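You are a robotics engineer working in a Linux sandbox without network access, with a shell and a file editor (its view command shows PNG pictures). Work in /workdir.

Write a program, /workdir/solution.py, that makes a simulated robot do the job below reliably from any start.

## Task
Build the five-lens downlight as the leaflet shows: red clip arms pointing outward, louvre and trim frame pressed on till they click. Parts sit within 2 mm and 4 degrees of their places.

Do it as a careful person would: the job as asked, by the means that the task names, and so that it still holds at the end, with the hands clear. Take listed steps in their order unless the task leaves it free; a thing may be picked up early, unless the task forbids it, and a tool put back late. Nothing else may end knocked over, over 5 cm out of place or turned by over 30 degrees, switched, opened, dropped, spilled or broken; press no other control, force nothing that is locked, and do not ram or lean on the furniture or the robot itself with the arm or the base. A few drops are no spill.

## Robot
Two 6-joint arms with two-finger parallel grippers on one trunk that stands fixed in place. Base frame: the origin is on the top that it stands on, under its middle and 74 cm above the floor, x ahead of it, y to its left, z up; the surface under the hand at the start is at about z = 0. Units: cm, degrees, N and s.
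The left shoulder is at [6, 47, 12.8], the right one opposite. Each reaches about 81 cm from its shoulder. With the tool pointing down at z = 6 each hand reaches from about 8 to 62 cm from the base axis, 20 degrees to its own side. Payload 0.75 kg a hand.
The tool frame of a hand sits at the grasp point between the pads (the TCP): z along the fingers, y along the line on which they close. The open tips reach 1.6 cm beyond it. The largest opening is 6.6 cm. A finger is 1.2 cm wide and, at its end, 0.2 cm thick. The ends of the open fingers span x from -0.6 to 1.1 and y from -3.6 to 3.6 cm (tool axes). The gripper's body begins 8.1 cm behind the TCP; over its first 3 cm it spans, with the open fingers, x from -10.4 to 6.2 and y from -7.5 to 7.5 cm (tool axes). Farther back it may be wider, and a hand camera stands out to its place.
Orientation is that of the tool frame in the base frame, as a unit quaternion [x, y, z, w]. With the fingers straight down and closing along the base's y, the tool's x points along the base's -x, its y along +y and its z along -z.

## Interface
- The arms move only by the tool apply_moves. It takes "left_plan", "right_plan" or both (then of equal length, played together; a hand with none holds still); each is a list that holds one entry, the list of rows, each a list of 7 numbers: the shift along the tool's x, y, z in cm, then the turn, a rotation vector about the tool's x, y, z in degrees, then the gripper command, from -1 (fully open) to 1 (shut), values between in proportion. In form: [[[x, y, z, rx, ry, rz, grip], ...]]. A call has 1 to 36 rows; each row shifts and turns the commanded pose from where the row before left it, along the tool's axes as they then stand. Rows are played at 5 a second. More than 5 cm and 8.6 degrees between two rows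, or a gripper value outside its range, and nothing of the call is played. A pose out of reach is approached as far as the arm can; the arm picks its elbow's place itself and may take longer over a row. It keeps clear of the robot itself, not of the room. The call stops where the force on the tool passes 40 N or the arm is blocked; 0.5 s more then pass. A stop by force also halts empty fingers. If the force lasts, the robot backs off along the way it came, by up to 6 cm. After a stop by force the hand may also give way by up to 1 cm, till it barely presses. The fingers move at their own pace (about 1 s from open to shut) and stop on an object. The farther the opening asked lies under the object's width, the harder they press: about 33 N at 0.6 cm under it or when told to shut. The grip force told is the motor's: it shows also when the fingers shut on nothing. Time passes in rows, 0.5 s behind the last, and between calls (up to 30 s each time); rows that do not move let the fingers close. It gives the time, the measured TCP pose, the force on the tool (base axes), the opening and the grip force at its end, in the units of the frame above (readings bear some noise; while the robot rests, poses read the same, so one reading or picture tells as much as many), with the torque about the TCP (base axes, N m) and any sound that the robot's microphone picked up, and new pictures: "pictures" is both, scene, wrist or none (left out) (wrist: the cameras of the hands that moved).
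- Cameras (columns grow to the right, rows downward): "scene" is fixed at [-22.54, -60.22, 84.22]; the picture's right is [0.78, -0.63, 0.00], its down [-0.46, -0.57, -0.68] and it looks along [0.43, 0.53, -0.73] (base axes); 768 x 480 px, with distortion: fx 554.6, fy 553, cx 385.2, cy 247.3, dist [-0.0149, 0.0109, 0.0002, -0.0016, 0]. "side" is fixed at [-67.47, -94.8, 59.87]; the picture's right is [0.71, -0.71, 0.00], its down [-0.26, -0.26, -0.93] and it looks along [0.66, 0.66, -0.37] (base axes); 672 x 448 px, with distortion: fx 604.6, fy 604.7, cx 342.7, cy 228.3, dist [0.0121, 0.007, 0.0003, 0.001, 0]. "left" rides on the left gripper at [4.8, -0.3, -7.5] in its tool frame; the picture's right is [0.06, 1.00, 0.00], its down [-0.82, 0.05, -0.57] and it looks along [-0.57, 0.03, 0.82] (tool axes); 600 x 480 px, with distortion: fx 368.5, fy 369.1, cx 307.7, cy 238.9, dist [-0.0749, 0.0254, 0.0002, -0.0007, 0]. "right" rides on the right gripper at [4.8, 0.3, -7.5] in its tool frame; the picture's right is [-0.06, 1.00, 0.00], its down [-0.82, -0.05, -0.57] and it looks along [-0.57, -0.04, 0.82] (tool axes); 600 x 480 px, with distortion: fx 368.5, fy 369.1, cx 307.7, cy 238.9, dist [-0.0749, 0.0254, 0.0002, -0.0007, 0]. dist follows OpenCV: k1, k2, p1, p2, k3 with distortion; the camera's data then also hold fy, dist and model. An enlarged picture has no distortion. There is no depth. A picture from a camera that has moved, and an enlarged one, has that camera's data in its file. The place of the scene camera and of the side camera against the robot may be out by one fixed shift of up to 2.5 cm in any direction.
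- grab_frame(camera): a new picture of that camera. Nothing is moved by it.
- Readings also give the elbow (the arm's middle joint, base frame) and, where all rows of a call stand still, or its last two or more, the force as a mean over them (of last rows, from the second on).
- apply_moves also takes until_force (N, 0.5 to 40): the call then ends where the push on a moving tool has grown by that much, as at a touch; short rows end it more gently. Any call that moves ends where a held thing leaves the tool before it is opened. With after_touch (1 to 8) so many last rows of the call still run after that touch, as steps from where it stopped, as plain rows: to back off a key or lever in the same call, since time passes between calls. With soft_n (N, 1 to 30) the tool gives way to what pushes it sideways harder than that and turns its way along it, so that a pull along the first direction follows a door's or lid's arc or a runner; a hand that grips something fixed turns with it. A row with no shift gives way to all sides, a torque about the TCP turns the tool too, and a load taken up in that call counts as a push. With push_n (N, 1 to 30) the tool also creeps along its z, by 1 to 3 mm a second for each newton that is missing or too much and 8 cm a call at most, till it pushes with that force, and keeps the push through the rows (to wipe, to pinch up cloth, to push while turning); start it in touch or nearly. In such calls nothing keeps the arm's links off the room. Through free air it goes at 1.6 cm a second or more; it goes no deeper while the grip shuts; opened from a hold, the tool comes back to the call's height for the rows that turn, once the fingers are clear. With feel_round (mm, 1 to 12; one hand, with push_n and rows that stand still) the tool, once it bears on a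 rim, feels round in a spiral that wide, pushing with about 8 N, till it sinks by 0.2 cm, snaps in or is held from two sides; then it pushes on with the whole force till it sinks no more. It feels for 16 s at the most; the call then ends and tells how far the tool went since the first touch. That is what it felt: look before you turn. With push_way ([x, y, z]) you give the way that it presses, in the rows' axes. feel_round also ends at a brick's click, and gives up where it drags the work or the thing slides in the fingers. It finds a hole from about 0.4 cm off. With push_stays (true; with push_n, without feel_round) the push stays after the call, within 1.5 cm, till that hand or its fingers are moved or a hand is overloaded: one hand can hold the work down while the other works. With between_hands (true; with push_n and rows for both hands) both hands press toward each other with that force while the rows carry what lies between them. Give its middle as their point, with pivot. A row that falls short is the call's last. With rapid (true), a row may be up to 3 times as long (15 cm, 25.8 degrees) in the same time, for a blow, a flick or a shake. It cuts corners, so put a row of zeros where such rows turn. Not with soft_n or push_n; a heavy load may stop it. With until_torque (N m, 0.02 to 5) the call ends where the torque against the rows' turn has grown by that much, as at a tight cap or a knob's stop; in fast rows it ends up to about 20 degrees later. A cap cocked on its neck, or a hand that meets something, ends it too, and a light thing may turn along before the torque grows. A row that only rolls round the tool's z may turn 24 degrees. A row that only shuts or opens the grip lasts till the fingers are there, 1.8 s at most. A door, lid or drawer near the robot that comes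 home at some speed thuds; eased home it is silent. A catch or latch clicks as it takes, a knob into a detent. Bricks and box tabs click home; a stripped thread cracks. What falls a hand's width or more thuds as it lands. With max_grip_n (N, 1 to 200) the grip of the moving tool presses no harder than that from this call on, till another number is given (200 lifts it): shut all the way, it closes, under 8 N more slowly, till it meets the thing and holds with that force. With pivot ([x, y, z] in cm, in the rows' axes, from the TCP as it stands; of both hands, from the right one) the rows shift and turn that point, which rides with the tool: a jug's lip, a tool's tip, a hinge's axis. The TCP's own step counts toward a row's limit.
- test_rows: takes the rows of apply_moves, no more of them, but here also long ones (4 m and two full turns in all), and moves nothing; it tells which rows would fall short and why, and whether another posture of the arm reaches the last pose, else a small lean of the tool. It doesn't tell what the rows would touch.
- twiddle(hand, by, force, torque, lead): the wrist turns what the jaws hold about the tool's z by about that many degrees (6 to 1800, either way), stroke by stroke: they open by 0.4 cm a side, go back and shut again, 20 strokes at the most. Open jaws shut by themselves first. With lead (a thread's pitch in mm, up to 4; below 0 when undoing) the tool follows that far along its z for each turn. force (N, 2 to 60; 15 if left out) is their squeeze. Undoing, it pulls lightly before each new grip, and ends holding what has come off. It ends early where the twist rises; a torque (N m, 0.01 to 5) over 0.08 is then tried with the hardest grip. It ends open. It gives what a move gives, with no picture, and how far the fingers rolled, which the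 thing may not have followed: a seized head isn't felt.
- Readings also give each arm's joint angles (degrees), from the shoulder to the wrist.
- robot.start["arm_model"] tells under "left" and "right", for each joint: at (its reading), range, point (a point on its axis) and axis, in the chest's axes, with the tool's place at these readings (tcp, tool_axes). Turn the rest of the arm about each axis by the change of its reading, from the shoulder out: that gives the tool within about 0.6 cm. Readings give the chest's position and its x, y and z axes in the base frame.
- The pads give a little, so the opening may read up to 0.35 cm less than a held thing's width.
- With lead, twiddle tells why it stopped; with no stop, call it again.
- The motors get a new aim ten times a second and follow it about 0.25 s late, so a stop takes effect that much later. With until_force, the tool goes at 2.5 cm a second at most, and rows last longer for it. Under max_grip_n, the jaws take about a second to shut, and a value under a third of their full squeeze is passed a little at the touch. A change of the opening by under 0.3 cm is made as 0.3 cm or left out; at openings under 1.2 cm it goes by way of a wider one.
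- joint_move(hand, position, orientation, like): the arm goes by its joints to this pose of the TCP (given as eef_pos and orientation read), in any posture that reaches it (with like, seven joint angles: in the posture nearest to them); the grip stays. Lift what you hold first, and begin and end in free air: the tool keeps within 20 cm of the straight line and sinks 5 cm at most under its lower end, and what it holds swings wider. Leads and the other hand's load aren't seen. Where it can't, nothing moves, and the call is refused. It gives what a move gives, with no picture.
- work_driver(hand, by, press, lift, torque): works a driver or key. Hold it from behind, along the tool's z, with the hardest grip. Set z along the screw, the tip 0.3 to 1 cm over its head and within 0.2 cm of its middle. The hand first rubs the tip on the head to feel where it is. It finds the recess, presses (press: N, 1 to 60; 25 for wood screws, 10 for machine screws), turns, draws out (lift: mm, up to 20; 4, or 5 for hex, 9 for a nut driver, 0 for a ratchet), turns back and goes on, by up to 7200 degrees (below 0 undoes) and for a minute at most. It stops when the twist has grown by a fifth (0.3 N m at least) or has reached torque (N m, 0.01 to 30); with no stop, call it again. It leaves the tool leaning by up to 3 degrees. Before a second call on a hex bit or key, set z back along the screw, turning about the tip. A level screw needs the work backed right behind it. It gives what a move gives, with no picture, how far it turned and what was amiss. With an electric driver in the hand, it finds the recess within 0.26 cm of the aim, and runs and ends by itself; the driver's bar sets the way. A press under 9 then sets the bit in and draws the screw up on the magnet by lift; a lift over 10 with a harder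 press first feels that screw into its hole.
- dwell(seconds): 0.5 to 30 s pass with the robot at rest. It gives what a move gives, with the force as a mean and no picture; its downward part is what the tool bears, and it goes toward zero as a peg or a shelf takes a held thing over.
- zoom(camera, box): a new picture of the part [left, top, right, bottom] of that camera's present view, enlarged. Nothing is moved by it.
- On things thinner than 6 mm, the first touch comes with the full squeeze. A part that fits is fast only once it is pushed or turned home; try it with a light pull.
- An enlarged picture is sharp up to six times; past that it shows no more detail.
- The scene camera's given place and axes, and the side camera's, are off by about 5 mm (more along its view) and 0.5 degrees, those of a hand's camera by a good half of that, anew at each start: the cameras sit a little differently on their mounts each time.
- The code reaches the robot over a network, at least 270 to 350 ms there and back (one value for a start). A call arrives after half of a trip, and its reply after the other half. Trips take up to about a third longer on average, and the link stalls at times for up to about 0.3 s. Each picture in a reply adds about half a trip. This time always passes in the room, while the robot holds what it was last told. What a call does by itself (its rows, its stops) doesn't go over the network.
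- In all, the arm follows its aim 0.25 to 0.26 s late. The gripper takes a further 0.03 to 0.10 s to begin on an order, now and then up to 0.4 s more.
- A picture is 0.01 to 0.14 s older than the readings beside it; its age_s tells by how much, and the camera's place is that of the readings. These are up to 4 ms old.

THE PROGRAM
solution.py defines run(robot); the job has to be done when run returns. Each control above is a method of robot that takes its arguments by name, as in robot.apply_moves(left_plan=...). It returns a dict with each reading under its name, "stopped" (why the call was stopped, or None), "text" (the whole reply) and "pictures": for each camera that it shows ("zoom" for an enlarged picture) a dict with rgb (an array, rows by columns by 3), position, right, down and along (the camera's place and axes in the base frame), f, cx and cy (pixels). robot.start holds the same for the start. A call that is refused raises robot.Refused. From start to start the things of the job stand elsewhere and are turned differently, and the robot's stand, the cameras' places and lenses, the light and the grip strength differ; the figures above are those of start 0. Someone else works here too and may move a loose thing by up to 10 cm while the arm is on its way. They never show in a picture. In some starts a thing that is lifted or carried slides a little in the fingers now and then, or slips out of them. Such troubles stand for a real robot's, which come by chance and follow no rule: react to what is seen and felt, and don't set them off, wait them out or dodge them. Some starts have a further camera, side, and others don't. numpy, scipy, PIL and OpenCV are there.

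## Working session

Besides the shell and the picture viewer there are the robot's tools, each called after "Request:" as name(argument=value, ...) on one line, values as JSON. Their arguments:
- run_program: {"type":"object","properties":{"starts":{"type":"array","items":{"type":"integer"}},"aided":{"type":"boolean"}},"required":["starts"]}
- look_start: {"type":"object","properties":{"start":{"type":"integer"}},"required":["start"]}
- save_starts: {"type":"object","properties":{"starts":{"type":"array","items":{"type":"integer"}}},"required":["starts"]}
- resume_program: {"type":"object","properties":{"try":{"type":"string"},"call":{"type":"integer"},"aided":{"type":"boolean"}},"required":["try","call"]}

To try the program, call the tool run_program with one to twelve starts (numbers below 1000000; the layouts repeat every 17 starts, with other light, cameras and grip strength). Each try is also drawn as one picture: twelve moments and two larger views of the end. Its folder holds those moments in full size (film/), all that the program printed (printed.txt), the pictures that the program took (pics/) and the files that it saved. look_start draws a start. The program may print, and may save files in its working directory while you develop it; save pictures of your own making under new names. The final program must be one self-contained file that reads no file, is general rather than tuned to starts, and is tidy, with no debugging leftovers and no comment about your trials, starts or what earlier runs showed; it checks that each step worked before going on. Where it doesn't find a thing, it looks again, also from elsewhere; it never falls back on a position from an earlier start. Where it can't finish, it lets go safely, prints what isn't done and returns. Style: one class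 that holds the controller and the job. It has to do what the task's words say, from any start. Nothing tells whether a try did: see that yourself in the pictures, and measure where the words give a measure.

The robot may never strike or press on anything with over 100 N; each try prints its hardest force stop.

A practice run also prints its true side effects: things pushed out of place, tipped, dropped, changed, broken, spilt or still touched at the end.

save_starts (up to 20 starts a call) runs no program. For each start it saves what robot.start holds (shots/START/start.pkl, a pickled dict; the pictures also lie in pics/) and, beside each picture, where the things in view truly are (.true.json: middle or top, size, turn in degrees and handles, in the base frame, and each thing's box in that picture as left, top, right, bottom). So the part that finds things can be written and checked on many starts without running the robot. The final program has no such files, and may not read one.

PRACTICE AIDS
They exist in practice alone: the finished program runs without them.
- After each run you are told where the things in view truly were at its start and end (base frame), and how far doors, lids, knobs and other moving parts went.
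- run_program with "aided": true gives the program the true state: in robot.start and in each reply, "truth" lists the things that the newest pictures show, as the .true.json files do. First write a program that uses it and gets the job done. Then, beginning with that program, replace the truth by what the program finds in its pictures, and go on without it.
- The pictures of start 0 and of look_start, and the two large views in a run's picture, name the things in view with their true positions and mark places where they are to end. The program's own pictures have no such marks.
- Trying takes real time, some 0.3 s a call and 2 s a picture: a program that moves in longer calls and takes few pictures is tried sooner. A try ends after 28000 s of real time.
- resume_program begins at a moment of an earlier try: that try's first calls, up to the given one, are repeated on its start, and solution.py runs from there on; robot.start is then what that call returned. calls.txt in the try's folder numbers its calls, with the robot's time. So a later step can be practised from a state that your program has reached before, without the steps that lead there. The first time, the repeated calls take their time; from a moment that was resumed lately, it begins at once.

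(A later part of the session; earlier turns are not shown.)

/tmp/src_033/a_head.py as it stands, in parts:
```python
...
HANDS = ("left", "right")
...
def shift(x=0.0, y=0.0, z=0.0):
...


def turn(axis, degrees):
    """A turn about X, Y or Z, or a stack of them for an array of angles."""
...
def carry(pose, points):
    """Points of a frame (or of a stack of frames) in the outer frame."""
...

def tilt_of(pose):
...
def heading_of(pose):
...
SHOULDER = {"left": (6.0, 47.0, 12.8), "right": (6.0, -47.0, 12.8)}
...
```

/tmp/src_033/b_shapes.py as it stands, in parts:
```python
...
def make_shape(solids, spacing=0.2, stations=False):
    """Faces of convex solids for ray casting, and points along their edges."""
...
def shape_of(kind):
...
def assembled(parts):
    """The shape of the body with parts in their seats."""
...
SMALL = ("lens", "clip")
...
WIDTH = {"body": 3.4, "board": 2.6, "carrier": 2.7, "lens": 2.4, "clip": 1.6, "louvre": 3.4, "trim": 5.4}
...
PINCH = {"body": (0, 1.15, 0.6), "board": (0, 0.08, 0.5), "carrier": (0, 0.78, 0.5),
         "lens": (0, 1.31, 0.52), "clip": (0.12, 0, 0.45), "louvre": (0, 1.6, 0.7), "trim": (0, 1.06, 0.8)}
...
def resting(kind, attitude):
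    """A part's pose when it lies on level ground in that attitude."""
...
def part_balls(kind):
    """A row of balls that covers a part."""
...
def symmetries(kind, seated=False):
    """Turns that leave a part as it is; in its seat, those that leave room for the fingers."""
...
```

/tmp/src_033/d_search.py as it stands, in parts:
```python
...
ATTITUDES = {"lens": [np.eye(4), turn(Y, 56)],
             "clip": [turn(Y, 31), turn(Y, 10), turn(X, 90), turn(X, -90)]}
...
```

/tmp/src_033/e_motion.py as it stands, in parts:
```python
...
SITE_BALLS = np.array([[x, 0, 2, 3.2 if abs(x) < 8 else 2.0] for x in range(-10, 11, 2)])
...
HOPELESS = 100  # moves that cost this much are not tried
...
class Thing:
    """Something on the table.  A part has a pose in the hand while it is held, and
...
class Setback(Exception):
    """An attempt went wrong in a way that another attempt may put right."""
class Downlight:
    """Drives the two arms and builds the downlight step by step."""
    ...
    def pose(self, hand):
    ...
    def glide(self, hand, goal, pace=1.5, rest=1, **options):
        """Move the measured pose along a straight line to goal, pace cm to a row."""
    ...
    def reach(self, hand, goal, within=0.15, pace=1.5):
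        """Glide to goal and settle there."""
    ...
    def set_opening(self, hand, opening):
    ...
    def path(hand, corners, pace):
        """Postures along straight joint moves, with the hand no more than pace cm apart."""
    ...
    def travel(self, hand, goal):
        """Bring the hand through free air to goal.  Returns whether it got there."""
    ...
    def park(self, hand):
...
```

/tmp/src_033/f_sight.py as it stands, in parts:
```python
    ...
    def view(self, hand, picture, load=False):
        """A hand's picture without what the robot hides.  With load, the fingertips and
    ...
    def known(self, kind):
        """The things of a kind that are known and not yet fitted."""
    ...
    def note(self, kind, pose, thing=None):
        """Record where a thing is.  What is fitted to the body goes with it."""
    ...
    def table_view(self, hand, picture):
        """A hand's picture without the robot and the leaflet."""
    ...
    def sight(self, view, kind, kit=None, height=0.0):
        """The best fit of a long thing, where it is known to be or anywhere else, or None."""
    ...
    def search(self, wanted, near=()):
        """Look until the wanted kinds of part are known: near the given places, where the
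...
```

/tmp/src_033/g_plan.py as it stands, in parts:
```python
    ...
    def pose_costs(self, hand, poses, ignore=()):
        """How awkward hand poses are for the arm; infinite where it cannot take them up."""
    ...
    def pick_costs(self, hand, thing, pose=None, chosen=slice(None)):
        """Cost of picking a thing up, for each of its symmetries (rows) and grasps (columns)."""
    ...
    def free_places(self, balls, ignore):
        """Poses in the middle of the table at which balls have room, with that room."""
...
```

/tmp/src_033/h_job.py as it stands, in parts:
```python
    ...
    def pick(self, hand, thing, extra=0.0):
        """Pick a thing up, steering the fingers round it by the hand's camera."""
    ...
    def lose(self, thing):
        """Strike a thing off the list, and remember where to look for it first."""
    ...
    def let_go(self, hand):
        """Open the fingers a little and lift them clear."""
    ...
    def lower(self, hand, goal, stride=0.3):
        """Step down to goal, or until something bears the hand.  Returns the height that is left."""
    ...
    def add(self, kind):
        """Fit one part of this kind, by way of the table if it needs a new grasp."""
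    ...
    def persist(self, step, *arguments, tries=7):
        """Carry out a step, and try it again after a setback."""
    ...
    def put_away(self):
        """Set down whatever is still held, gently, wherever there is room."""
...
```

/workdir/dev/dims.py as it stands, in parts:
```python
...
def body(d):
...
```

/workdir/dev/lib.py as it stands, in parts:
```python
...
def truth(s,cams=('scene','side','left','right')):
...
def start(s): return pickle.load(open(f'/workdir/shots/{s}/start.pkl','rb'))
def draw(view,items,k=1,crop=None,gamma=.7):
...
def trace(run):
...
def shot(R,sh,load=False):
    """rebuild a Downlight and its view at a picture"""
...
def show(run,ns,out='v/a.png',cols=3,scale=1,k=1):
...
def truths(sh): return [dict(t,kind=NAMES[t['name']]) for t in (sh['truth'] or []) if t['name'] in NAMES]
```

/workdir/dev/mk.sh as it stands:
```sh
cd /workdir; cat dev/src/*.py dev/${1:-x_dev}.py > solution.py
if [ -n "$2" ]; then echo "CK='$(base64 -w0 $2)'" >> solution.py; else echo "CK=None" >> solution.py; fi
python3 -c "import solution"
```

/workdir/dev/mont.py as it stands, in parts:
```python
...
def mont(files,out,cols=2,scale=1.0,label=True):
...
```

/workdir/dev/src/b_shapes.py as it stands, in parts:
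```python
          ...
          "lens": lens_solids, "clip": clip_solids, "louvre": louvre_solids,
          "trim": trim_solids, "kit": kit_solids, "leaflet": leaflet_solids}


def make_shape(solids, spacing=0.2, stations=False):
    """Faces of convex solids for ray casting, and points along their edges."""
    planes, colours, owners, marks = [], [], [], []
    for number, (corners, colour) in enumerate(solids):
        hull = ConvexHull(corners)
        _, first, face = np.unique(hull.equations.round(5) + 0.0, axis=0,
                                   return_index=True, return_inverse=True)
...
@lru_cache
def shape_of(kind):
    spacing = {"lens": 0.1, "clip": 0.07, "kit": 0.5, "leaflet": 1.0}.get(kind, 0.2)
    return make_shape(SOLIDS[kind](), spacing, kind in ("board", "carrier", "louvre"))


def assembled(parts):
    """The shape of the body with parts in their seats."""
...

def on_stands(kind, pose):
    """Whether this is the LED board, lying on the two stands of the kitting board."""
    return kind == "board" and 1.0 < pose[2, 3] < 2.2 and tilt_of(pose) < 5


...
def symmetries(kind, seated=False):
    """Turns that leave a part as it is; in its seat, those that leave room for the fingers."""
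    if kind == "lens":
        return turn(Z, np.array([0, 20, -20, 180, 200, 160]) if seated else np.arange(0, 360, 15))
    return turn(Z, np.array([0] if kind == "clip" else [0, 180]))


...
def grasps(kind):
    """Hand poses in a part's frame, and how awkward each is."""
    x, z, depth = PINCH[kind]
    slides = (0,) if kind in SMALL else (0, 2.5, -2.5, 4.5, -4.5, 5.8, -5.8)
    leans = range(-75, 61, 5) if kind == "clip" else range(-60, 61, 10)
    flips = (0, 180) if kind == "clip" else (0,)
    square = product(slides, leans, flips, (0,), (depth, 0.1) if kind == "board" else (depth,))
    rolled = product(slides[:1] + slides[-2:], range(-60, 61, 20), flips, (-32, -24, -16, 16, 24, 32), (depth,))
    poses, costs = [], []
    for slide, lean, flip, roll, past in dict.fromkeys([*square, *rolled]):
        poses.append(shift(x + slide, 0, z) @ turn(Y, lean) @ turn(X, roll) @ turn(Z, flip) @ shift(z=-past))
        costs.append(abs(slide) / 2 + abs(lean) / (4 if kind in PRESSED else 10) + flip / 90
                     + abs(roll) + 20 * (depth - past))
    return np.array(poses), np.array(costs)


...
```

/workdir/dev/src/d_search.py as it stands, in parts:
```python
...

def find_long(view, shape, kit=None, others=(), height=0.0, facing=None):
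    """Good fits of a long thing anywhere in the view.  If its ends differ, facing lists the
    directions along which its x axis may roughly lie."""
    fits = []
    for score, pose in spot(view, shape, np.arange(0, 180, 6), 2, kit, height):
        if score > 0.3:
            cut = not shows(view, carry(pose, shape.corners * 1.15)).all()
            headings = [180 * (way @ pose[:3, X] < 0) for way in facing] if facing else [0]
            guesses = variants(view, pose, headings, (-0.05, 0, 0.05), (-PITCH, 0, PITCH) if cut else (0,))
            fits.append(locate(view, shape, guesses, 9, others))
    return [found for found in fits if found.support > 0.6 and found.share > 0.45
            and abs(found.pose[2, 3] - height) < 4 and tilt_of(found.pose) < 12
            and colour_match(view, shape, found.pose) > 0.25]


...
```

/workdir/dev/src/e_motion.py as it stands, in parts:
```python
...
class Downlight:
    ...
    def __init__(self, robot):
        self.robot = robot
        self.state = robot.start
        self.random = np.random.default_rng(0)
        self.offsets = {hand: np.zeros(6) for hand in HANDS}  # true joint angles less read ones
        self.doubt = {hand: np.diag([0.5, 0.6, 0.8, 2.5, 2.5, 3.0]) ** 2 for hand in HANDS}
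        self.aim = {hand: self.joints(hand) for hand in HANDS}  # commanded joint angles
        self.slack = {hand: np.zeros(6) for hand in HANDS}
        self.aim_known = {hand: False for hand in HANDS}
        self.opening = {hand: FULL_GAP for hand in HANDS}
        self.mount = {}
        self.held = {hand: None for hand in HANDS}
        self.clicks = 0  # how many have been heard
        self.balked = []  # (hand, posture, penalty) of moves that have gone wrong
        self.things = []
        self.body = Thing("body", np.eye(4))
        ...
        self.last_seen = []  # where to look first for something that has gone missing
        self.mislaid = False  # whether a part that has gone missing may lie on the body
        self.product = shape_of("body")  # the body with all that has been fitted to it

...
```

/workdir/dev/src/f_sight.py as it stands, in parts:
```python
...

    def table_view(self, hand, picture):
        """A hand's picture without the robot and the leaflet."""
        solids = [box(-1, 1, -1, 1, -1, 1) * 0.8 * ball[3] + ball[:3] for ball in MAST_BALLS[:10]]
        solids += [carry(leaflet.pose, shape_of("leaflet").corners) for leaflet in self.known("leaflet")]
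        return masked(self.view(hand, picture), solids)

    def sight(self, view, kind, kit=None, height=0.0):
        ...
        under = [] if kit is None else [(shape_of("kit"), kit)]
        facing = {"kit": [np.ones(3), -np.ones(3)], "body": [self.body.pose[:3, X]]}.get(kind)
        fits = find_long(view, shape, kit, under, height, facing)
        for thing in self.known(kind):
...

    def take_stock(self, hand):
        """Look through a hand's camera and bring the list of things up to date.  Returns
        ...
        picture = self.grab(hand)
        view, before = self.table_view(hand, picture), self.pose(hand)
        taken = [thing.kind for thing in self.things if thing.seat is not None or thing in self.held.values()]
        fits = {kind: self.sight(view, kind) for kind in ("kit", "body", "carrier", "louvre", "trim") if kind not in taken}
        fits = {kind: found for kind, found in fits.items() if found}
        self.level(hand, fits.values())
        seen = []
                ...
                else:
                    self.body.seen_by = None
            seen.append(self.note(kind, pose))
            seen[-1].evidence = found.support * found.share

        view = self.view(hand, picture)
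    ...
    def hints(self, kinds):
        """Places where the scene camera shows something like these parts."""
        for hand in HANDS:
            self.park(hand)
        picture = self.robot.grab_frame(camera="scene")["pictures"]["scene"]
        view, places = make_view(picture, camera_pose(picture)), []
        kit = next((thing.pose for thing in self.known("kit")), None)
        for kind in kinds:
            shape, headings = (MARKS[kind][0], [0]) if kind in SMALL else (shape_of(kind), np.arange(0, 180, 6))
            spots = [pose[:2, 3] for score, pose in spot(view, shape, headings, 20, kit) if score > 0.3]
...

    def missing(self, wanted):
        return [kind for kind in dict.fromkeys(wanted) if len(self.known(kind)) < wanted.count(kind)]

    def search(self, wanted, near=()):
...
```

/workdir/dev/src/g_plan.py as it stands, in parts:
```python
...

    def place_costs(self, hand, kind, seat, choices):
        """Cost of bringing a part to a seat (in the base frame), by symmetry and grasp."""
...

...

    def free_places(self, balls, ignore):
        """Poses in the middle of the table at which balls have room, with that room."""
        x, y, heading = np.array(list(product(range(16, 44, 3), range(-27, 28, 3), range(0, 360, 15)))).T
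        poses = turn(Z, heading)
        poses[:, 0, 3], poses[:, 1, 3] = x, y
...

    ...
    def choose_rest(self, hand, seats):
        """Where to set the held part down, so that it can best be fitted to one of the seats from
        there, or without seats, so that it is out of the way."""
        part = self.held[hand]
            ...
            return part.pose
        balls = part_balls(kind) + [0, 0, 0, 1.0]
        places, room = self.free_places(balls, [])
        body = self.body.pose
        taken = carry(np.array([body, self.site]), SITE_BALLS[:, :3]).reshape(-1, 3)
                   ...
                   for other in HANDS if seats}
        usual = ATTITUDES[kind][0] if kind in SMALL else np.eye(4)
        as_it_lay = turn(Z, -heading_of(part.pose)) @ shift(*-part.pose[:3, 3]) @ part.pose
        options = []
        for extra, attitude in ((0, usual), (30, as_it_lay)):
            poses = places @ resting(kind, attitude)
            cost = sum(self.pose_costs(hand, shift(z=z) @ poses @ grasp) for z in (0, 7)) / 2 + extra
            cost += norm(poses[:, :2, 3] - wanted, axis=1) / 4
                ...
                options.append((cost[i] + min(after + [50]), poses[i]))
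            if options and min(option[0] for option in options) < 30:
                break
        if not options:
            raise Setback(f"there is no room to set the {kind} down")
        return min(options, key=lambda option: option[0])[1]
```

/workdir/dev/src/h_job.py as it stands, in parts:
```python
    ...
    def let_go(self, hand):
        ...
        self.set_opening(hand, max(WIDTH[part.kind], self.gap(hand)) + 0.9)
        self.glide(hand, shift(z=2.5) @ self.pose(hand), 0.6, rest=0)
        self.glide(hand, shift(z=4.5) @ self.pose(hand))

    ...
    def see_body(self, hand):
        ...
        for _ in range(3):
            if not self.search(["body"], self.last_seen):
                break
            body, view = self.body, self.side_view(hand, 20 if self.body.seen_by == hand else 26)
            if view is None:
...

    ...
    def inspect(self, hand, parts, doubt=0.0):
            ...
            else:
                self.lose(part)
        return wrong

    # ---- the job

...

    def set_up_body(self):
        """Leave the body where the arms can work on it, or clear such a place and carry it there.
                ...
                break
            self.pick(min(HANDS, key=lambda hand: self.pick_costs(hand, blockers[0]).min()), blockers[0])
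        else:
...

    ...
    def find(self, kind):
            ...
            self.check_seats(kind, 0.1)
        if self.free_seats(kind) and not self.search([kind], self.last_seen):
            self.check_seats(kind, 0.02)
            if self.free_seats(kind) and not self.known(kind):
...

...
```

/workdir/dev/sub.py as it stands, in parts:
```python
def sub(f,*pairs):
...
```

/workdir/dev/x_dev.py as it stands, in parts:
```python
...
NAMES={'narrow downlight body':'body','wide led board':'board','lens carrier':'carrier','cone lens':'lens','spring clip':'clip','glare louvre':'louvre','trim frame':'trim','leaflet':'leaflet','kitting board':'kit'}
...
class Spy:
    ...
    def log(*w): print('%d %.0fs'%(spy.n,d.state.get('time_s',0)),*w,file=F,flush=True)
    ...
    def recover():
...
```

```bash
cd /workdir && cat >> dev/lib.py <<'E'
def rebuild(s,sh):
    d=Downlight(SimpleNamespace(start=start(s%17)))
    for t in sh['things']:
        t=dict(t);hd=t.pop('held');th=Thing(**t);d.things.append(th)
        if hd: d.held[sh['hand']]=th
        if th.kind=='body': d.body=th;d.site=th.pose
    d.product=assembled([t for t in d.things if t.seat is not None])
    return d
E
cat > /tmp/w3.py <<'E'
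exec(open('/workdir/dev/lib.py').read())
R,S,C=trace('033_start73')
sh=[x for x in S if x['n']<=377][-1];d=rebuild(73,sh)
for t in d.things: print(t.kind,t.pose[:3,3],round(heading_of(t.pose)),round(tilt_of(t.pose)),t.seat is not None)
part=d.held['left'];balls=part_balls('lens')+[0,0,0,1.]
places,room=d.free_places(balls,[]);print(len(places))
taken = carry(np.array([d.body.pose]), SITE_BALLS[:, :3]).reshape(-1, 3)
places = places[norm(carry(places, balls[:, :3])[:, :, None] - taken, axis=-1).min((1, 2)) > 6];print(len(places))
print(tilt_of(sh['pose']),tilt_of(sh['pose']@part.in_hand))
for t in truth(5): print(t['kind'],t['centre'],t['yaw'],t['tilt'])
print([(t['kind'],t['centre'],t['tilt']) for x in S if x['n'] in(229,230,231,232,233,234,235,236,237,238,360) for t in truths(x) if t['kind']=='lens' and t['centre'][1]>30])
print([x['n'] for x in S if 220<x['n']<380])
show('033_start73',[x['n'] for x in S if 220<x['n']<255][:4]+[x['n'] for x in S if 340<x['n']<380][-5:],cols=3,scale=.7)
E
python3 /tmp/w3.py
```

```text
leaflet [43.88 -4.56  0.  ] -1 0 False
louvre [ 15.83 -21.03  -0.07] 158 1 False
trim [ 35.9  -31.06  -0.04] 105 1 False
body [30.94 -0.17  0.19] 59 1 False
carrier [30.95 -0.12  2.17] 59 1 True
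lens [29.56 -2.43  2.57] -121 1 True
clip [ 8.84 19.37  1.15] -47 34 False
kit [26.93 29.23  0.01] -90 0 False
board [30.95 -0.12  1.99] -121 1 True
lens [28.18 -4.74  2.64] -121 1 True
lens [32.33  2.21  2.44] 59 1 True
lens [18.19 38.54  0.46] 99 58 False
1596
1420
35.18297384042515 44.69924468659256
body [36.3, 4.6, 1.4] 92.0 0
board [26.5, 29.2, 1.7] -90.0 0
carrier [20.8, 6.6, 0.7] -39.0 0
lens [17.3, 38.6, 0.9] -76.0 60
lens [39.3, 40.7, 0.8] -8.0 0
lens [19.8, 44.6, 0.8] 114.0 0
lens [1.7, 17.4, 0.8] -9.0 0
lens [8.1, 10.8, 0.8] 147.0 0
clip [42.3, 30.0, 0.3] 99.0 31
clip [9.6, 18.1, 0.3] -49.0 31
louvre [15.5, -21.0, 1.3] -23.0 0
trim [36.7, -31.6, 0.6] -75.0 0
kit [26.5, 29.2, 1.0] -90.0 0
[('lens', [17.3, 38.6, 0.9], 60), ('lens', [19.8, 44.6, 0.8], 0), ('lens', [17.3, 38.6, 0.9], 60), ('lens', [19.8, 44.6, 0.8], 0), ('lens', [17.3, 38.6, 0.9], 60), ('lens', [19.8, 44.6, 0.8], 0)]
[223, 227, 230, 233, 237, 240, 243, 247, 250, 254, 260, 268, 271, 273, 275, 284, 289, 295, 298, 301, 306, 312, 315, 318, 320, 328, 332, 338, 344, 347, 350, 353, 356, 359, 364, 368, 377]
```

View /workdir/v/a.png

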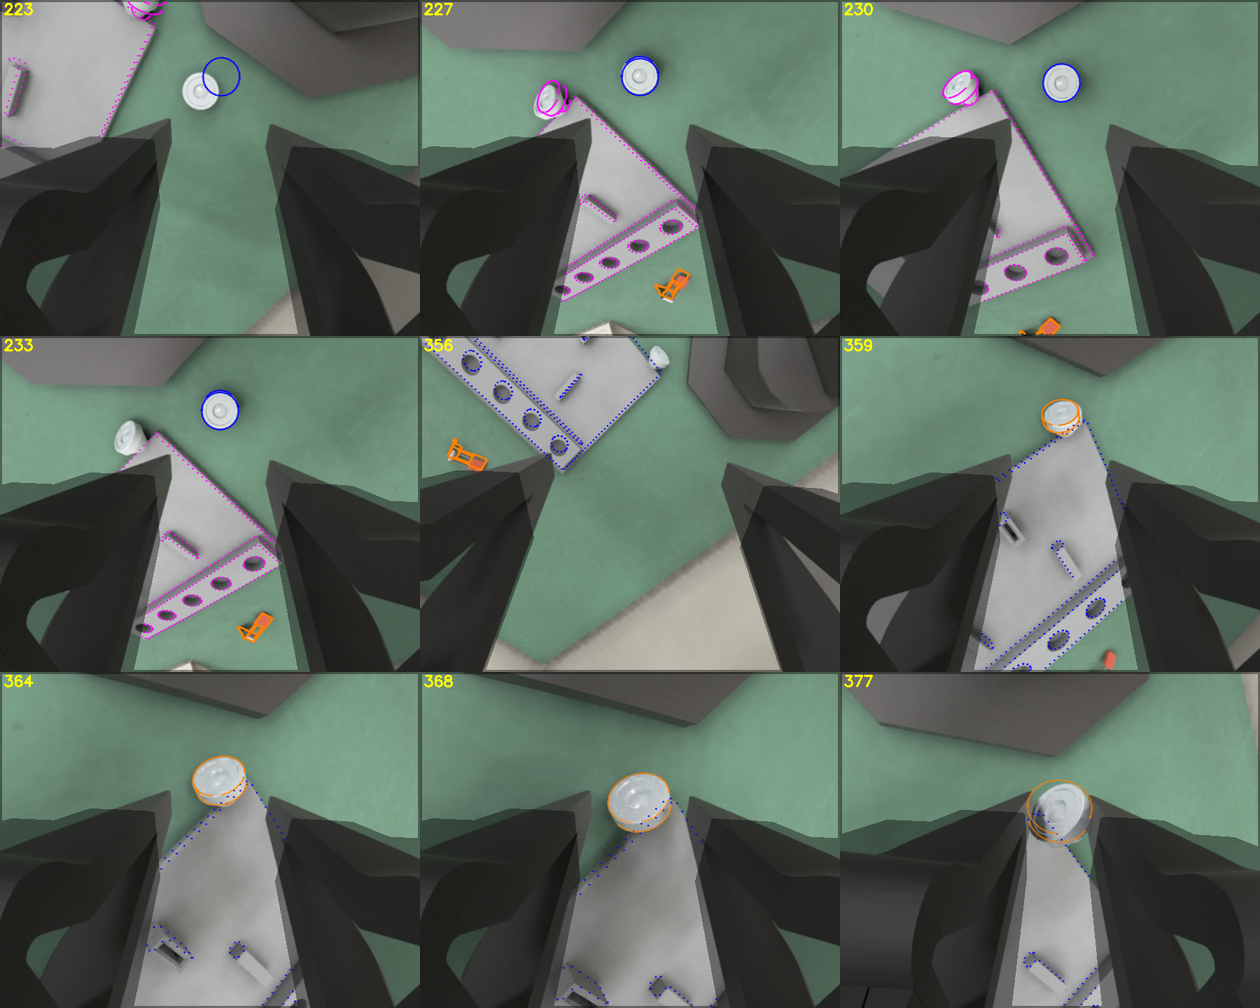

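```bash
cd /workdir && cat > /tmp/w4.py <<'E'
exec(open('/workdir/dev/lib.py').read())
R,S,C=trace('033_start77')
ns=[]
for a,b in zip(S,S[1:]):
    p=[t['pose'] for t in b['things'] if t['kind']=='body'];e=[t['evidence'] for t in b['things'] if t['kind']=='body']
    if b['n']<45 or b['n']>130: print(a['n'],a['hand'],[(x[:3,3],round(heading_of(x))) for x in p],e)
print(max(t['centre'][0] for s in range(17) for t in truth(s) if t['kind']!='leaflet'))
ims=[]
for a,b in zip(S,S[1:]+S[-1:]):
    p=[t['pose'] for t in b['things'] if t['kind']=='body'];q=[t['pose'] for t in a['things'] if t['kind']=='body']
    if (p and p[0][0,3]>55 and not(q and q[0][0,3]>55)) or a['n']>135:
        d,v,pic=shot(R,a);v=d.table_view(a['hand'],pic)
        ims.append(draw(v,[(shape_of('body'),x) for x in p]+[(shape_of('leaflet'),t.pose) for t in d.known('leaflet')]))
mont(ims,'v/a.png',2,1)
E
python3 /tmp/w4.py
```

```text
4 left [] []
8 right [] []
11 right [(array([ 12.71, -20.39,   0.06]), 28)] [np.float64(0.40794037376917713)]
14 right [(array([ 13.21, -20.04,  -0.02]), 28)] [np.float64(0.8060752052209254)]
17 right [(array([ 12.55, -19.99,  -0.04]), 28)] [np.float64(0.6655461443258287)]
20 right [(array([ 12.57, -19.33,   0.09]), 28)] [np.float64(0.32740611175167283)]
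25 left [(array([63.81, 18.44,  0.11]), -11)] [np.float64(0.44957772980262006)]
28 left [(array([63.81, 18.44,  0.11]), -11)] [np.float64(0.44957772980262006)]
31 left [(array([63.81, 18.44,  0.11]), -11)] [np.float64(0.44957772980262006)]
34 left [(array([63.81, 18.44,  0.11]), -11)] [np.float64(0.44957772980262006)]
124 right [(array([ 12.52, -19.95,  -0.03]), -154)] [np.float64(0.4236043403544438)]
132 right [] []
139 right [] []
54.6
```

View /workdir/v/a.png

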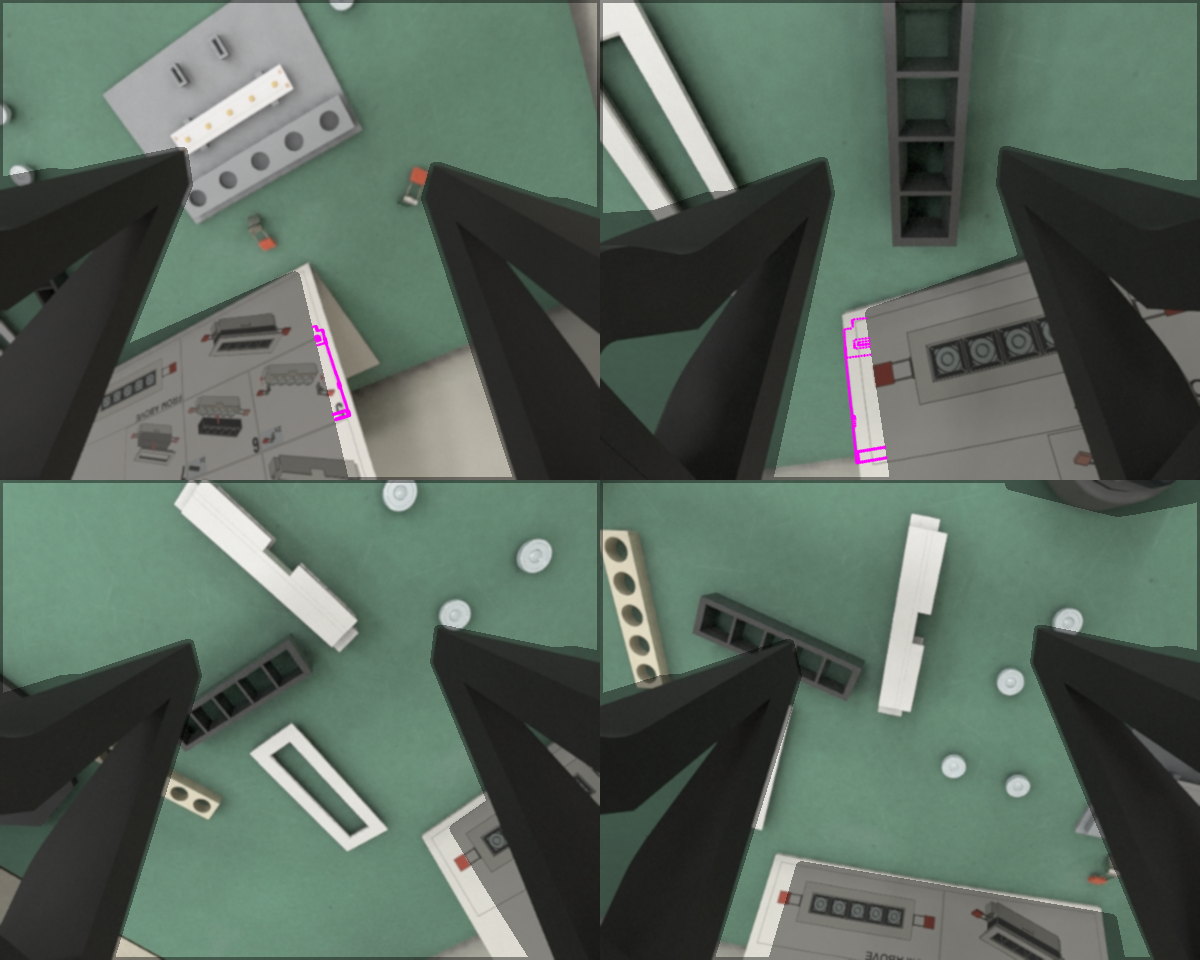

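```bash
cd /workdir && cat dev/sub.py && cat > /tmp/e1.py <<'E'
import sys;sys.path.insert(0,'/workdir/dev')
from sub import sub
sub('b_shapes',
'''          "trim": trim_solids, "kit": kit_solids, "leaflet": leaflet_solids}
''','''          "trim": trim_solids, "kit": kit_solids, "leaflet": leaflet_solids}
# A part that is dropped may roll over by these angles.  It then counts as a kind of its own.
TOPPLED = {"toppled body": 90, "toppled carrier": 90, "toppled louvre": 90,
           "overturned body": 180, "overturned louvre": 180}


def upright(kind):
    return kind.split()[-1]
''',
'''def shape_of(kind):
''','''def shape_of(kind):
    if kind in TOPPLED:
        shape = shape_of(upright(kind))
        lying = resting(upright(kind), turn(X, TOPPLED[kind]) @ shift(z=-shape.high[Z] / 2))
        return make_shape([(carry(lying, corners), colour) for corners, colour in shape.solids])
''',
'''def on_stands(kind, pose):''','''WIDTH.update({kind: 2 * shape_of(kind).high[Y] for kind in TOPPLED})
PINCH.update({kind: (0, shape_of(kind).high[Z] - 0.3, 0.9) for kind in TOPPLED})


def on_stands(kind, pose):''',
'''np.array([0] if kind == "clip" else [0, 180]))''','''np.array([0] if kind == "clip" or kind in TOPPLED else [0, 180]))''',
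'''    slides = (0,) if kind in SMALL else (0, 2.5, -2.5, 4.5, -4.5, 5.8, -5.8)
''','''    slides = (0,) if kind in SMALL else (0, 2.5, -2.5, 4.5, -4.5, 5.8, -5.8)[kind == "toppled body":]
''',
'''    flips = (0, 180) if kind == "clip" else (0,)''','''    flips = (0,) if len(symmetries(kind)) > 1 else (0, 180)''')
sub('e_motion',
'''        self.mislaid = False ''','''        self.fallen = set()  # the kinds of part that may have toppled
        self.mislaid = False ''')
sub('f_sight',
'''    def table_view(self, hand, picture):
        """A hand's picture without the robot and the leaflet."""
''','''    def table_view(self, hand, picture, spare=0.0):
        """A hand's picture without the robot and the leaflet, which is taken larger by the share spare."""
''',
'''        solids += [carry(leaflet.pose, shape_of("leaflet").corners) for leaflet in self.known("leaflet")]
''','''        solids += [carry(leaflet.pose, shape_of("leaflet").corners * (1 + spare)) for leaflet in self.known("leaflet")]
''',
'''        facing = {"kit": [np.ones(3), -np.ones(3)], "body": [self.body.pose[:3, X]]}.get(kind)
''','''        facing = [np.ones(3), -np.ones(3)] if kind == "kit" or kind in TOPPLED else [self.body.pose[:3, X]]
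''',
'''    def take_stock(self, hand):''','''    def sight_fallen(self, view, kind):
        """The kind and the fit of a long thing, which may have toppled."""
        kinds = [kind] + [other for other in TOPPLED if upright(other) == kind and kind in self.fallen]
        fits = {other: self.sight(view, other) for other in kinds}
        return max(fits.items(), key=lambda item: item[1].support - TOPPLED.get(item[0], 0) / 900 if item[1] else 0)

    def take_stock(self, hand):''',
'''self.table_view(hand, picture), self.pose(hand)
        taken = [thing.kind for thing in self.things if thing.seat is not None or thing in self.held.values()]
        fits = {kind: self.sight(view, kind) for kind in ("kit", "body", "carrier", "louvre", "trim") if kind not in taken}
        fits = {kind: found for kind, found in fits.items() if found}
''','''self.table_view(hand, picture, 0.1), self.pose(hand)
        taken = [upright(thing.kind) for thing in self.things if thing.seat is not None or thing in self.held.values()]
        fits = [self.sight_fallen(view, kind) for kind in ("kit", "body", "carrier", "louvre", "trim")
                if kind not in taken]
        fits = {kind: found for kind, found in fits if found}
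''',
'''            seen.append(self.note(kind, pose))
            seen[-1].evidence = found.support * found.share
''','''            self.things = [thing for thing in self.things if thing.kind == kind or upright(thing.kind) != upright(kind)]
            self.fallen.discard(kind)
            seen.append(self.note(kind, pose))
            seen[-1].evidence = max(found.support * found.share, seen[-1].evidence - 0.03)
''',
'''        return [kind for kind in dict.fromkeys(wanted) if len(self.known(kind)) < wanted.count(kind)]
''','''        there = [upright(thing.kind) for thing in self.things if thing.seat is None]
        return [kind for kind in dict.fromkeys(wanted) if there.count(kind) < wanted.count(kind)]
''')
sub('d_search',
'''def find_long(view, shape, kit=None, others=(), height=0.0, facing=None):
    """Good fits of a long thing anywhere in the view.  If its ends differ, facing lists the
    directions along which its x axis may roughly lie."""''','''def find_long(view, shape, kit, others, height, facing):
    """Good fits of a long thing anywhere in the view.  Facing lists the directions along which
    its x axis may roughly lie."""''',
''' for way in facing] if facing else [0]''',''' for way in facing]''')
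sub('g_plan',
'''    def place_costs(''','''    def best_hand(self, thing):
        return min(HANDS, key=lambda hand: self.pick_costs(hand, thing).min())

    def place_costs(''',
'''    def free_places(self, balls, ignore):
        """Poses in the middle of the table at which balls have room, with that room."""
        x, y, heading = np.array(list(product(range(16, 44, 3), range(-27, 28, 3), range(0, 360, 15)))).T
''','''    def free_places(self, balls, ignore, aside=27):
        """Poses on the table, up to aside from its middle, at which balls have room, with that room."""
        x, y, heading = np.array(list(product(range(16, 44, 3), range(-aside, aside + 1, 3), range(0, 360, 15)))).T
''',
'''        there, or without seats, so that it is out of the way."""''','''        there, or without seats, so that it is out of the way.  A toppled part is set on an edge,
        tipped so far that it falls back towards its base."""''',
'''        balls = part_balls(kind) + [0, 0, 0, 1.0]
        places, room = self.free_places(balls, [])
''','''        balls = part_balls(kind) + [0, 0, 0, 3.0 if kind in TOPPLED else 1.0]
        places, room = self.free_places(balls, [], 42)
''',
'''        usual = ATTITUDES[kind][0] if kind in SMALL else np.eye(4)
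        as_it_lay = turn(Z, -heading_of(part.pose)) @ shift(*-part.pose[:3, 3]) @ part.pose
        options = []
        for extra, attitude in ((0, usual), (30, as_it_lay)):
            poses = places @ resting(kind, attitude)
''','''        usual = ATTITUDES[kind][0] if kind in SMALL else turn(X, -60 * (kind in TOPPLED))
        options = [(HOPELESS, part.pose)]
        for extra, attitude in ((0, usual), (30, part.pose), (35, part.in_hand)):
            poses = places @ resting(kind, turn(Z, -heading_of(attitude)) @ shift(*-attitude[:3, 3]) @ attitude)
''',
'''            if options and min(option[0] for option in options) < 30:
                break
        if not options:
            raise Setback(f"there is no room to set the {kind} down")
''','''            if min(option[0] for option in options) < 30:
                break
''')
sub('h_job',
'''        self.glide(hand, shift(z=2.5) @ self.pose(hand), 0.6, rest=0)
''','''        if part.kind in TOPPLED:  # it leans on the lower finger, and falls as that is drawn out
            self.glide(hand, self.pose(hand) @ shift(z=4), 0.4)
            self.lose(part)
        self.glide(hand, shift(z=2.5) @ self.pose(hand), 0.6, rest=0)
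''',
'''    def set_up_body(self):''','''    def seek(self, kind):
        """Search for a part, and stand it up if it has toppled.  Returns whether it was found."""
        for _ in range(4):
            if not self.search([kind], self.last_seen):
                self.fallen.add(kind)
                return False
            if self.known(kind):
                return True
            part = next(thing for thing in self.things if upright(thing.kind) == kind)
            self.pick(self.best_hand(part), part)
            self.put_away()
        raise Setback(f"the {kind} could not be stood up")

    def set_up_body(self):''',
'''            if not self.search(["body"], self.last_seen):
                raise Setback("the body was not found")
            site,''','''            if not self.seek("body"):
                raise Setback("the body was not found")
            site,''',
'''            self.pick(min(HANDS, key=lambda hand: self.pick_costs(hand, blockers[0]).min()), blockers[0])''',
'''            self.pick(self.best_hand(blockers[0]), blockers[0])''',
'''        if not self.search(["body"], self.last_seen):
            raise Setback("the body was not found")
        if self.mislaid''','''        if not self.seek("body"):
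            raise Setback("the body was not found")
        if self.mislaid''',
'''and not self.search([kind], self.last_seen):
            self.check_seats''','''and not self.seek(kind):
            self.check_seats''',
'''                self.lose(part)
                self.last_seen = [self.pose(hand)[:2, 3]]
''','''                self.lose(part)
                self.fallen.add(upright(part.kind))
                self.last_seen = [self.pose(hand)[:2, 3]]
''',
'''        for hand in HANDS:
            self.park(hand)
        print(''','''        for hand in HANDS:
            if self.held[hand] and self.park(hand):
                with suppress(Setback):
                    self.lower(hand, shift(z=-self.pose(hand)[2, 3]) @ self.pose(hand), 0.5)
                self.let_go(hand)
            self.park(hand)
        print(''')
E
python3 /tmp/e1.py && cat > /tmp/w5.py <<'E'
exec(open('/workdir/dev/lib.py').read())
print({k:(WIDTH[k],PINCH[k]) for k in TOPPLED})
R,S,C=trace('033_start77')
for a in S:
    d,v,pic=shot(R,a) if a['mount'] is not None else (None,)*3
    if d is None or a['n'] in range(76,92) or 118<a['n']<135: continue
    if not hasattr(d,'body'): d.body=Thing('body',np.eye(4))
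    v=d.table_view(a['hand'],pic,.1);d.things=[];o=[]
    for k in ['body','carrier','louvre']+list(TOPPLED):
        f=d.sight(v,k)
        if f: o.append('%s %.2f/%.2f (%.0f %.0f %.1f)'%(k[0]+k.split()[-1][:3]*(' ' in k),f.support,f.share,*f.pose[:3,3]))
    print(a['n'],' | '.join(o))
E
python3 /tmp/w5.py
```

```text
def sub(f,*pairs):
    p='/workdir/dev/src/'+f;s=open(p).read()
    for a,b in zip(pairs[::2],pairs[1::2]):
        assert s.count(a)==1,(f,a,s.count(a));s=s.replace(a,b)
    open(p,'w').write(s)Traceback (most recent call last):
  File "/tmp/e1.py", line 3, in <module>
    sub('b_shapes',
    ~~~^^^^^^^^^^^^
    '''          "trim": trim_solids, "kit": kit_solids, "leaflet": leaflet_solids}
    ^^^^^^^^^^^^^^^^^^^^^^^^^^^^^^^^^^^^^^^^^^^^^^^^^^^^^^^^^^^^^^^^^^^^^^^^^^^^^^^
    ...<24 lines>...
    ''',
    ^^^^
    '''    flips = (0, 180) if kind == "clip" else (0,)''','''    flips = (0,) if len(symmetries(kind)) > 1 else (0, 180)''')
    ^^^^^^^^^^^^^^^^^^^^^^^^^^^^^^^^^^^^^^^^^^^^^^^^^^^^^^^^^^^^^^^^^^^^^^^^^^^^^^^^^^^^^^^^^^^^^^^^^^^^^^^^^^^^^^^^^^^^^^^^^
  File "/workdir/dev/sub.py", line 2, in sub
    p='/workdir/dev/src/'+f;s=open(p).read()
                              ~~~~^^^
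FileNotFoundError: [Errno 2] No such file or directory: '/workdir/dev/src/b_shapes'
python3.13: can't open file '/tmp/w5.py': [Errno 2] No such file or directory
```

```bash
cd /workdir && sed -i "s#'/workdir/dev/src/'+f;#'/workdir/dev/src/'+f.removesuffix('.py')+'.py';#" dev/sub.py && python3 /tmp/e1.py; cat > /tmp/w5.py <<'E'
exec(open('/workdir/dev/lib.py').read())
print({k:(WIDTH[k],PINCH[k]) for k in TOPPLED})
R,S,C=trace('033_start77')
for a in S:
    d,v,pic=shot(R,a) if a['mount'] is not None else (None,)*3
    if d is None or a['n'] in range(76,92) or 118<a['n']<135: continue
    if not hasattr(d,'body'): d.body=Thing('body',np.eye(4))
    v=d.table_view(a['hand'],pic,.1);d.things=[];o=[]
    for k in ['body','carrier','louvre']+list(TOPPLED):
        f=d.sight(v,k)
        if f: o.append('%s %.2f/%.2f (%.0f %.0f %.1f)'%(k[0]+k.split()[-1][:3]*(' ' in k),f.support,f.share,*f.pose[:3,3]))
    print(a['n'],' | '.join(o))
E
python3 /tmp/w5.py
```

```text
{'toppled body': (np.float64(2.8), (0, np.float64(3.1000000000000005), 0.9)), 'toppled carrier': (np.float64(1.3030000000000002), (0, np.float64(2.4000000000000004), 0.9)), 'toppled louvre': (np.float64(2.6), (0, np.float64(3.1000000000000005), 0.9)), 'overturned body': (np.float64(3.4000000000000004), (0, np.float64(2.5), 0.9)), 'overturned louvre': (np.float64(3.4000000000000004), (0, np.float64(2.3000000000000003), 0.9))}
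11 b 0.84/0.49 (13 -20 0.2) | c 0.94/0.52 (22 -35 0.0) | l 0.86/0.48 (36 -10 -0.3) | tcar 0.79/0.58 (22 -34 -2.2)
14 b 0.81/1.00 (13 -21 -0.1) | c 0.94/1.00 (22 -36 -0.0) | tbod 0.67/1.00 (13 -20 -0.8) | tcar 0.71/1.00 (22 -35 -1.5) | obod 0.71/1.00 (13 -21 -0.1)
17 b 0.89/0.74 (13 -20 -0.1)
20 b 0.71/0.46 (13 -19 -0.1) | l 0.77/1.00 (36 -10 -0.1) | tbod 0.67/0.50 (12 -19 -0.7) | olou 0.60/1.00 (36 -10 -0.2)
25 
28 
31 l 0.82/1.00 (37 -9 0.2) | tlou 0.69/1.00 (36 -9 -0.1)
34 
40 
45 b 0.86/0.50 (13 -20 -0.1) | c 0.95/0.57 (23 -35 -0.2) | l 0.88/0.52 (37 -10 -0.1) | tcar 0.78/0.65 (22 -34 -2.5) | tlou 0.61/0.51 (37 -11 0.5) | obod 0.78/0.49 (13 -20 -0.1)
48 b 0.81/1.00 (13 -20 -0.0) | c 0.95/1.00 (22 -35 -0.1) | tbod 0.67/1.00 (13 -20 -0.7) | tcar 0.77/1.00 (22 -36 -1.3) | obod 0.69/1.00 (13 -20 -0.1)
51 b 0.89/0.75 (12 -20 -0.0) | tbod 0.64/0.70 (12 -21 -2.1) | obod 0.79/0.74 (12 -20 -0.4)
54 b 0.70/0.49 (12 -19 -0.1) | l 0.75/1.00 (36 -10 -0.2) | tbod 0.65/0.52 (12 -19 -0.7) | obod 0.64/0.48 (12 -19 0.2)
59 
62 
65 l 0.79/0.89 (36 -10 0.1) | tlou 0.62/0.93 (36 -10 -0.5)
68 
73 l 0.73/0.71 (36 -10 -0.0) | tlou 0.69/0.73 (36 -9 -1.0)
103 
107 
113 b 0.79/1.00 (13 -20 0.1) | obod 0.64/1.00 (13 -20 0.1)
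116 l 0.87/0.81 (22 -22 -0.1) | tbod 0.61/0.52 (13 -20 -0.6) | obod 0.61/0.50 (12 -20 0.0)
139 l 0.72/0.85 (21 -21 0.1) | tbod 0.87/0.96 (17 -10 0.1) | tlou 0.61/0.87 (21 -21 0.1) | obod 0.62/0.92 (17 -10 -0.1)
145 c 0.92/0.88 (21 -35 -0.1) | l 0.87/0.86 (21 -21 -0.0) | tbod 0.91/1.00 (17 -11 0.0) | tcar 0.89/0.85 (21 -34 1.0) | tlou 0.77/0.84 (22 -22 -1.0)
```

```bash
cd /workdir && cat > /tmp/e2.py <<'E'
import sys;sys.path.insert(0,'/workdir/dev')
from sub import sub
sub('f_sight',
'''        kinds = [kind] + [other for other in TOPPLED if upright(other) == kind and kind in self.fallen]
        fits = {other: self.sight(view, other) for other in kinds}
        return max(fits.items(), key=lambda item: item[1].support - TOPPLED.get(item[0], 0) / 900 if item[1] else 0)
''','''        best = self.sight(view, kind)
        least = max(best.support + 0.03, 0.7) if best else 0.7
        for other in [other for other in TOPPLED if upright(other) == kind and kind in self.fallen]:
            found = self.sight(view, other)
            if found and found.support > least:
                kind, best, least = other, found, found.support + 0.03
        return kind, best
''')
E
python3 /tmp/e2.py
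cp dev/x_dev.py dev/x_top.py; cat >> dev/x_top.py <<'E'
def HOOK(d):
    sub=d.set_up_body;d.fallen.add('body')
    def tip(part,angle):
        hand=d.best_hand(part);d.pick(hand,part);kind=part.kind;grasp=inv(part.in_hand)
        places,_=d.free_places(part_balls(kind)+[0,0,0,3.5],[],42)
        poses=shift(z=1.0)@places@resting(kind,turn(X,angle))
        cost=sum(d.pose_costs(hand,shift(z=z)@poses@grasp) for z in(0,7))+norm(poses[:,:2,3]-[30,22*np.sign(SHOULDER[hand][1])],axis=1)/4
        pose=poses[cost.argmin()];d.log('TIP',kind,cost.min())
        d.travel(hand,shift(z=7)@pose@grasp);d.reach(hand,pose@grasp,.3)
        d.held[hand]=None;d.set_opening(hand,WIDTH[kind]+1);d.glide(hand,d.pose(hand)@shift(z=5),.4);d.glide(hand,shift(z=7)@d.pose(hand))
        d.note(kind,pose,part);d.lose(part);d.fallen.add(upright(kind));d.search([upright(kind)],d.last_seen)
        d.log('NOW',[(t.kind,t.pose[:3,3]) for t in d.things if upright(t.kind)==upright(kind)],[(t['centre'],t['tilt']) for t in d.state.get('truth',[]) if NAMES.get(t['name'])==upright(kind)])
    def get(kind): return next(t for t in d.things if upright(t.kind)==kind)
    def first():
        d.set_up_body=sub
        d.log('SEEK',d.persist(d.seek,'body'))
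        for kind,angles in (('louvre',[64]),('carrier',[72]),('body',[68,62]),('louvre',[64,62])):
            for a in angles:
                try: tip(get(kind),a)
                except Setback as e: d.log('tip failed',e);d.recover();d.put_away()
            d.log('SEEK',d.persist(d.seek,kind),[(t['centre'],t['tilt']) for t in d.state.get('truth',[]) if NAMES.get(t['name'])==kind])
        raise SystemError
    d.set_up_body=first
E
sh dev/mk.sh x_top; sed -n 130,142p runs/033_start77/calls.txt | cut -c1-100
```

```text
130 415.8 s apply_moves
131 418.0 s apply_moves
132 419.0 s apply_moves
133 419.7 s test_rows
134 422.5 s apply_moves
135 424.2 s apply_moves
136 425.3 s joint_move
137 425.6 s test_rows
138 428.0 s apply_moves
139 429.1 s apply_moves
140 436.6 s test_rows
141 440.2 s apply_moves
142 440.5 s grab_frame
```

Request:
resume_program(try="033_start77", call=139, aided=true)

```text
start 77: the program crashed; ended at 429 s after 0 calls; force stops 0; side effects: none; picture: runs/034_start77/film.png
truly, at the start (base frame, cm): narrow downlight body middle [12.5, -20.2, 1.4], turned 30.0 degrees; wide led board middle [26.5, 24.2, 1.7], turned -90.0 degrees; lens carrier middle [22.2, -34.9, 0.7], turned -169.0 degrees; cone lens middle [23.0, 39.0, 0.8], turned -12.0 degrees; cone lens middle [29.6, -3.0, 0.8], turned -169.0 degrees; cone lens middle [30.2, 4.1, 0.8], turned -143.0 degrees; cone lens middle [13.5, 2.2, 0.8], turned 41.0 degrees; cone lens middle [19.8, -0.7, 0.8], turned -142.0 degrees; spring clip middle [43.5, 37.1, 0.3], turned 128.0 degrees; spring clip middle [39.7, 19.4, 0.3], turned -5.0 degrees; glare louvre middle [35.7, -9.8, 1.3], turned 161.0 degrees; trim frame middle [35.2, -23.3, 0.6], turned -6.0 degrees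; kitting board middle [26.5, 24.2, 1.0], turned -90.0 degrees; leaflet middle [56.4, 1.6, 13.3], turned -88.0 degrees
truly, at the end (base frame, cm): narrow downlight body middle [16.9, -10.7, 1.7], turned 3.0 degrees; wide led board middle [26.5, 24.2, 1.7], turned -90.0 degrees; lens carrier middle [22.2, -34.9, 0.7], turned -169.0 degrees; cone lens middle [23.0, 39.0, 0.8], turned -12.0 degrees; cone lens middle [29.6, -3.0, 0.8], turned -169.0 degrees; cone lens middle [30.2, 4.1, 0.8], turned -143.0 degrees; cone lens middle [13.5, 2.2, 0.8], turned 41.0 degrees; cone lens middle [19.8, -0.7, 0.8], turned -142.0 degrees; spring clip middle [43.5, 37.1, 0.3], turned 128.0 degrees; spring clip middle [39.7, 19.4, 0.3], turned -5.0 degrees; glare louvre middle [21.8, -21.2, 1.3], turned 79.0 degrees; trim frame middle [35.2, -23.3, 0.6], turned -6.0 degrees; kitting board middle [26.5, 24.2, 1.0], turned -90.0 degrees; leaflet middle [56.4, 1.6, 13.3], turned -88.0 degrees
Traceback (most recent call last):
  File "solution.py", line 2158, in run
    try: pr.runcall(d.build) if PROF else d.build()
                                          ~~~~~~~^^
  File "solution.py", line 2086, in build
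    self.persist(self.survey)
    ~~~~~~~~~~~~^^^^^^^^^^^^^
  File "solution.py", line 2070, in persist
    return step(*arguments)
  File "solution.py", line 1416, in survey
    picture = self.state["pictures"]["scene"]
              ~~~~~~~~~~~~~~~~~~~~~~^^^^^^^^^
KeyError: 'scene'
```

```bash
cd /workdir && sed -i "s/^    sub=d.set_up_body;d.fallen.add('body')/    sub=d.set_up_body;d.fallen.add('body');d.state=dict(d.state,pictures=d.robot.grab_frame(camera='scene')['pictures'])/" dev/x_top.py && sh dev/mk.sh x_top
```

```text
(no output)
```

Request:
resume_program(try="033_start77", call=139, aided=true)

```text
start 77: the program crashed; ended at 996 s after 266 calls; force stops 0; side effects: none; picture: runs/035_start77/film.png
truly, at the start (base frame, cm): narrow downlight body middle [12.5, -20.2, 1.4], turned 30.0 degrees; wide led board middle [26.5, 24.2, 1.7], turned -90.0 degrees; lens carrier middle [22.2, -34.9, 0.7], turned -169.0 degrees; cone lens middle [23.0, 39.0, 0.8], turned -12.0 degrees; cone lens middle [29.6, -3.0, 0.8], turned -169.0 degrees; cone lens middle [30.2, 4.1, 0.8], turned -143.0 degrees; cone lens middle [13.5, 2.2, 0.8], turned 41.0 degrees; cone lens middle [19.8, -0.7, 0.8], turned -142.0 degrees; spring clip middle [43.5, 37.1, 0.3], turned 128.0 degrees; spring clip middle [39.7, 19.4, 0.3], turned -5.0 degrees; glare louvre middle [35.7, -9.8, 1.3], turned 161.0 degrees; trim frame middle [35.2, -23.3, 0.6], turned -6.0 degrees; kitting board middle [26.5, 24.2, 1.0], turned -90.0 degrees; leaflet middle [56.4, 1.6, 13.3], turned -88.0 degrees
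truly, at the end (base frame, cm): narrow downlight body middle [30.7, -38.5, 1.4], turned 1.0 degrees; wide led board middle [26.5, 24.2, 1.7], turned -90.0 degrees; lens carrier middle [21.7, -24.1, 0.7], turned -89.0 degrees; cone lens middle [23.0, 39.0, 0.8], turned -12.0 degrees; cone lens middle [29.6, -3.0, 0.8], turned -169.0 degrees; cone lens middle [30.2, 4.1, 0.8], turned -143.0 degrees; cone lens middle [13.5, 2.2, 0.8], turned 41.0 degrees; cone lens middle [19.8, -0.7, 0.8], turned -142.0 degrees; spring clip middle [43.5, 37.1, 0.3], turned 128.0 degrees; spring clip middle [39.7, 19.4, 0.3], turned -5.0 degrees; glare louvre middle [15.8, -8.8, 1.3], turned 0.0 degrees; trim frame middle [35.2, -23.3, 0.6], turned -6.0 degrees; kitting board middle [26.5, 24.2, 1.0], turned -90.0 degrees; leaflet middle [56.4, 1.6, 13.3], turned -88.0 degrees
Traceback (most recent call last):
  File "solution.py", line 2158, in run
    try: pr.runcall(d.build) if PROF else d.build()
                                          ~~~~~~~^^
  File "solution.py", line 2088, in build
    self.persist(self.set_up_body)
    ~~~~~~~~~~~~^^^^^^^^^^^^^^^^^^
  File "solution.py", line 2070, in persist
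    return step(*arguments)
  File "solution.py", line 2183, in first
    raise SystemError
SystemError
```

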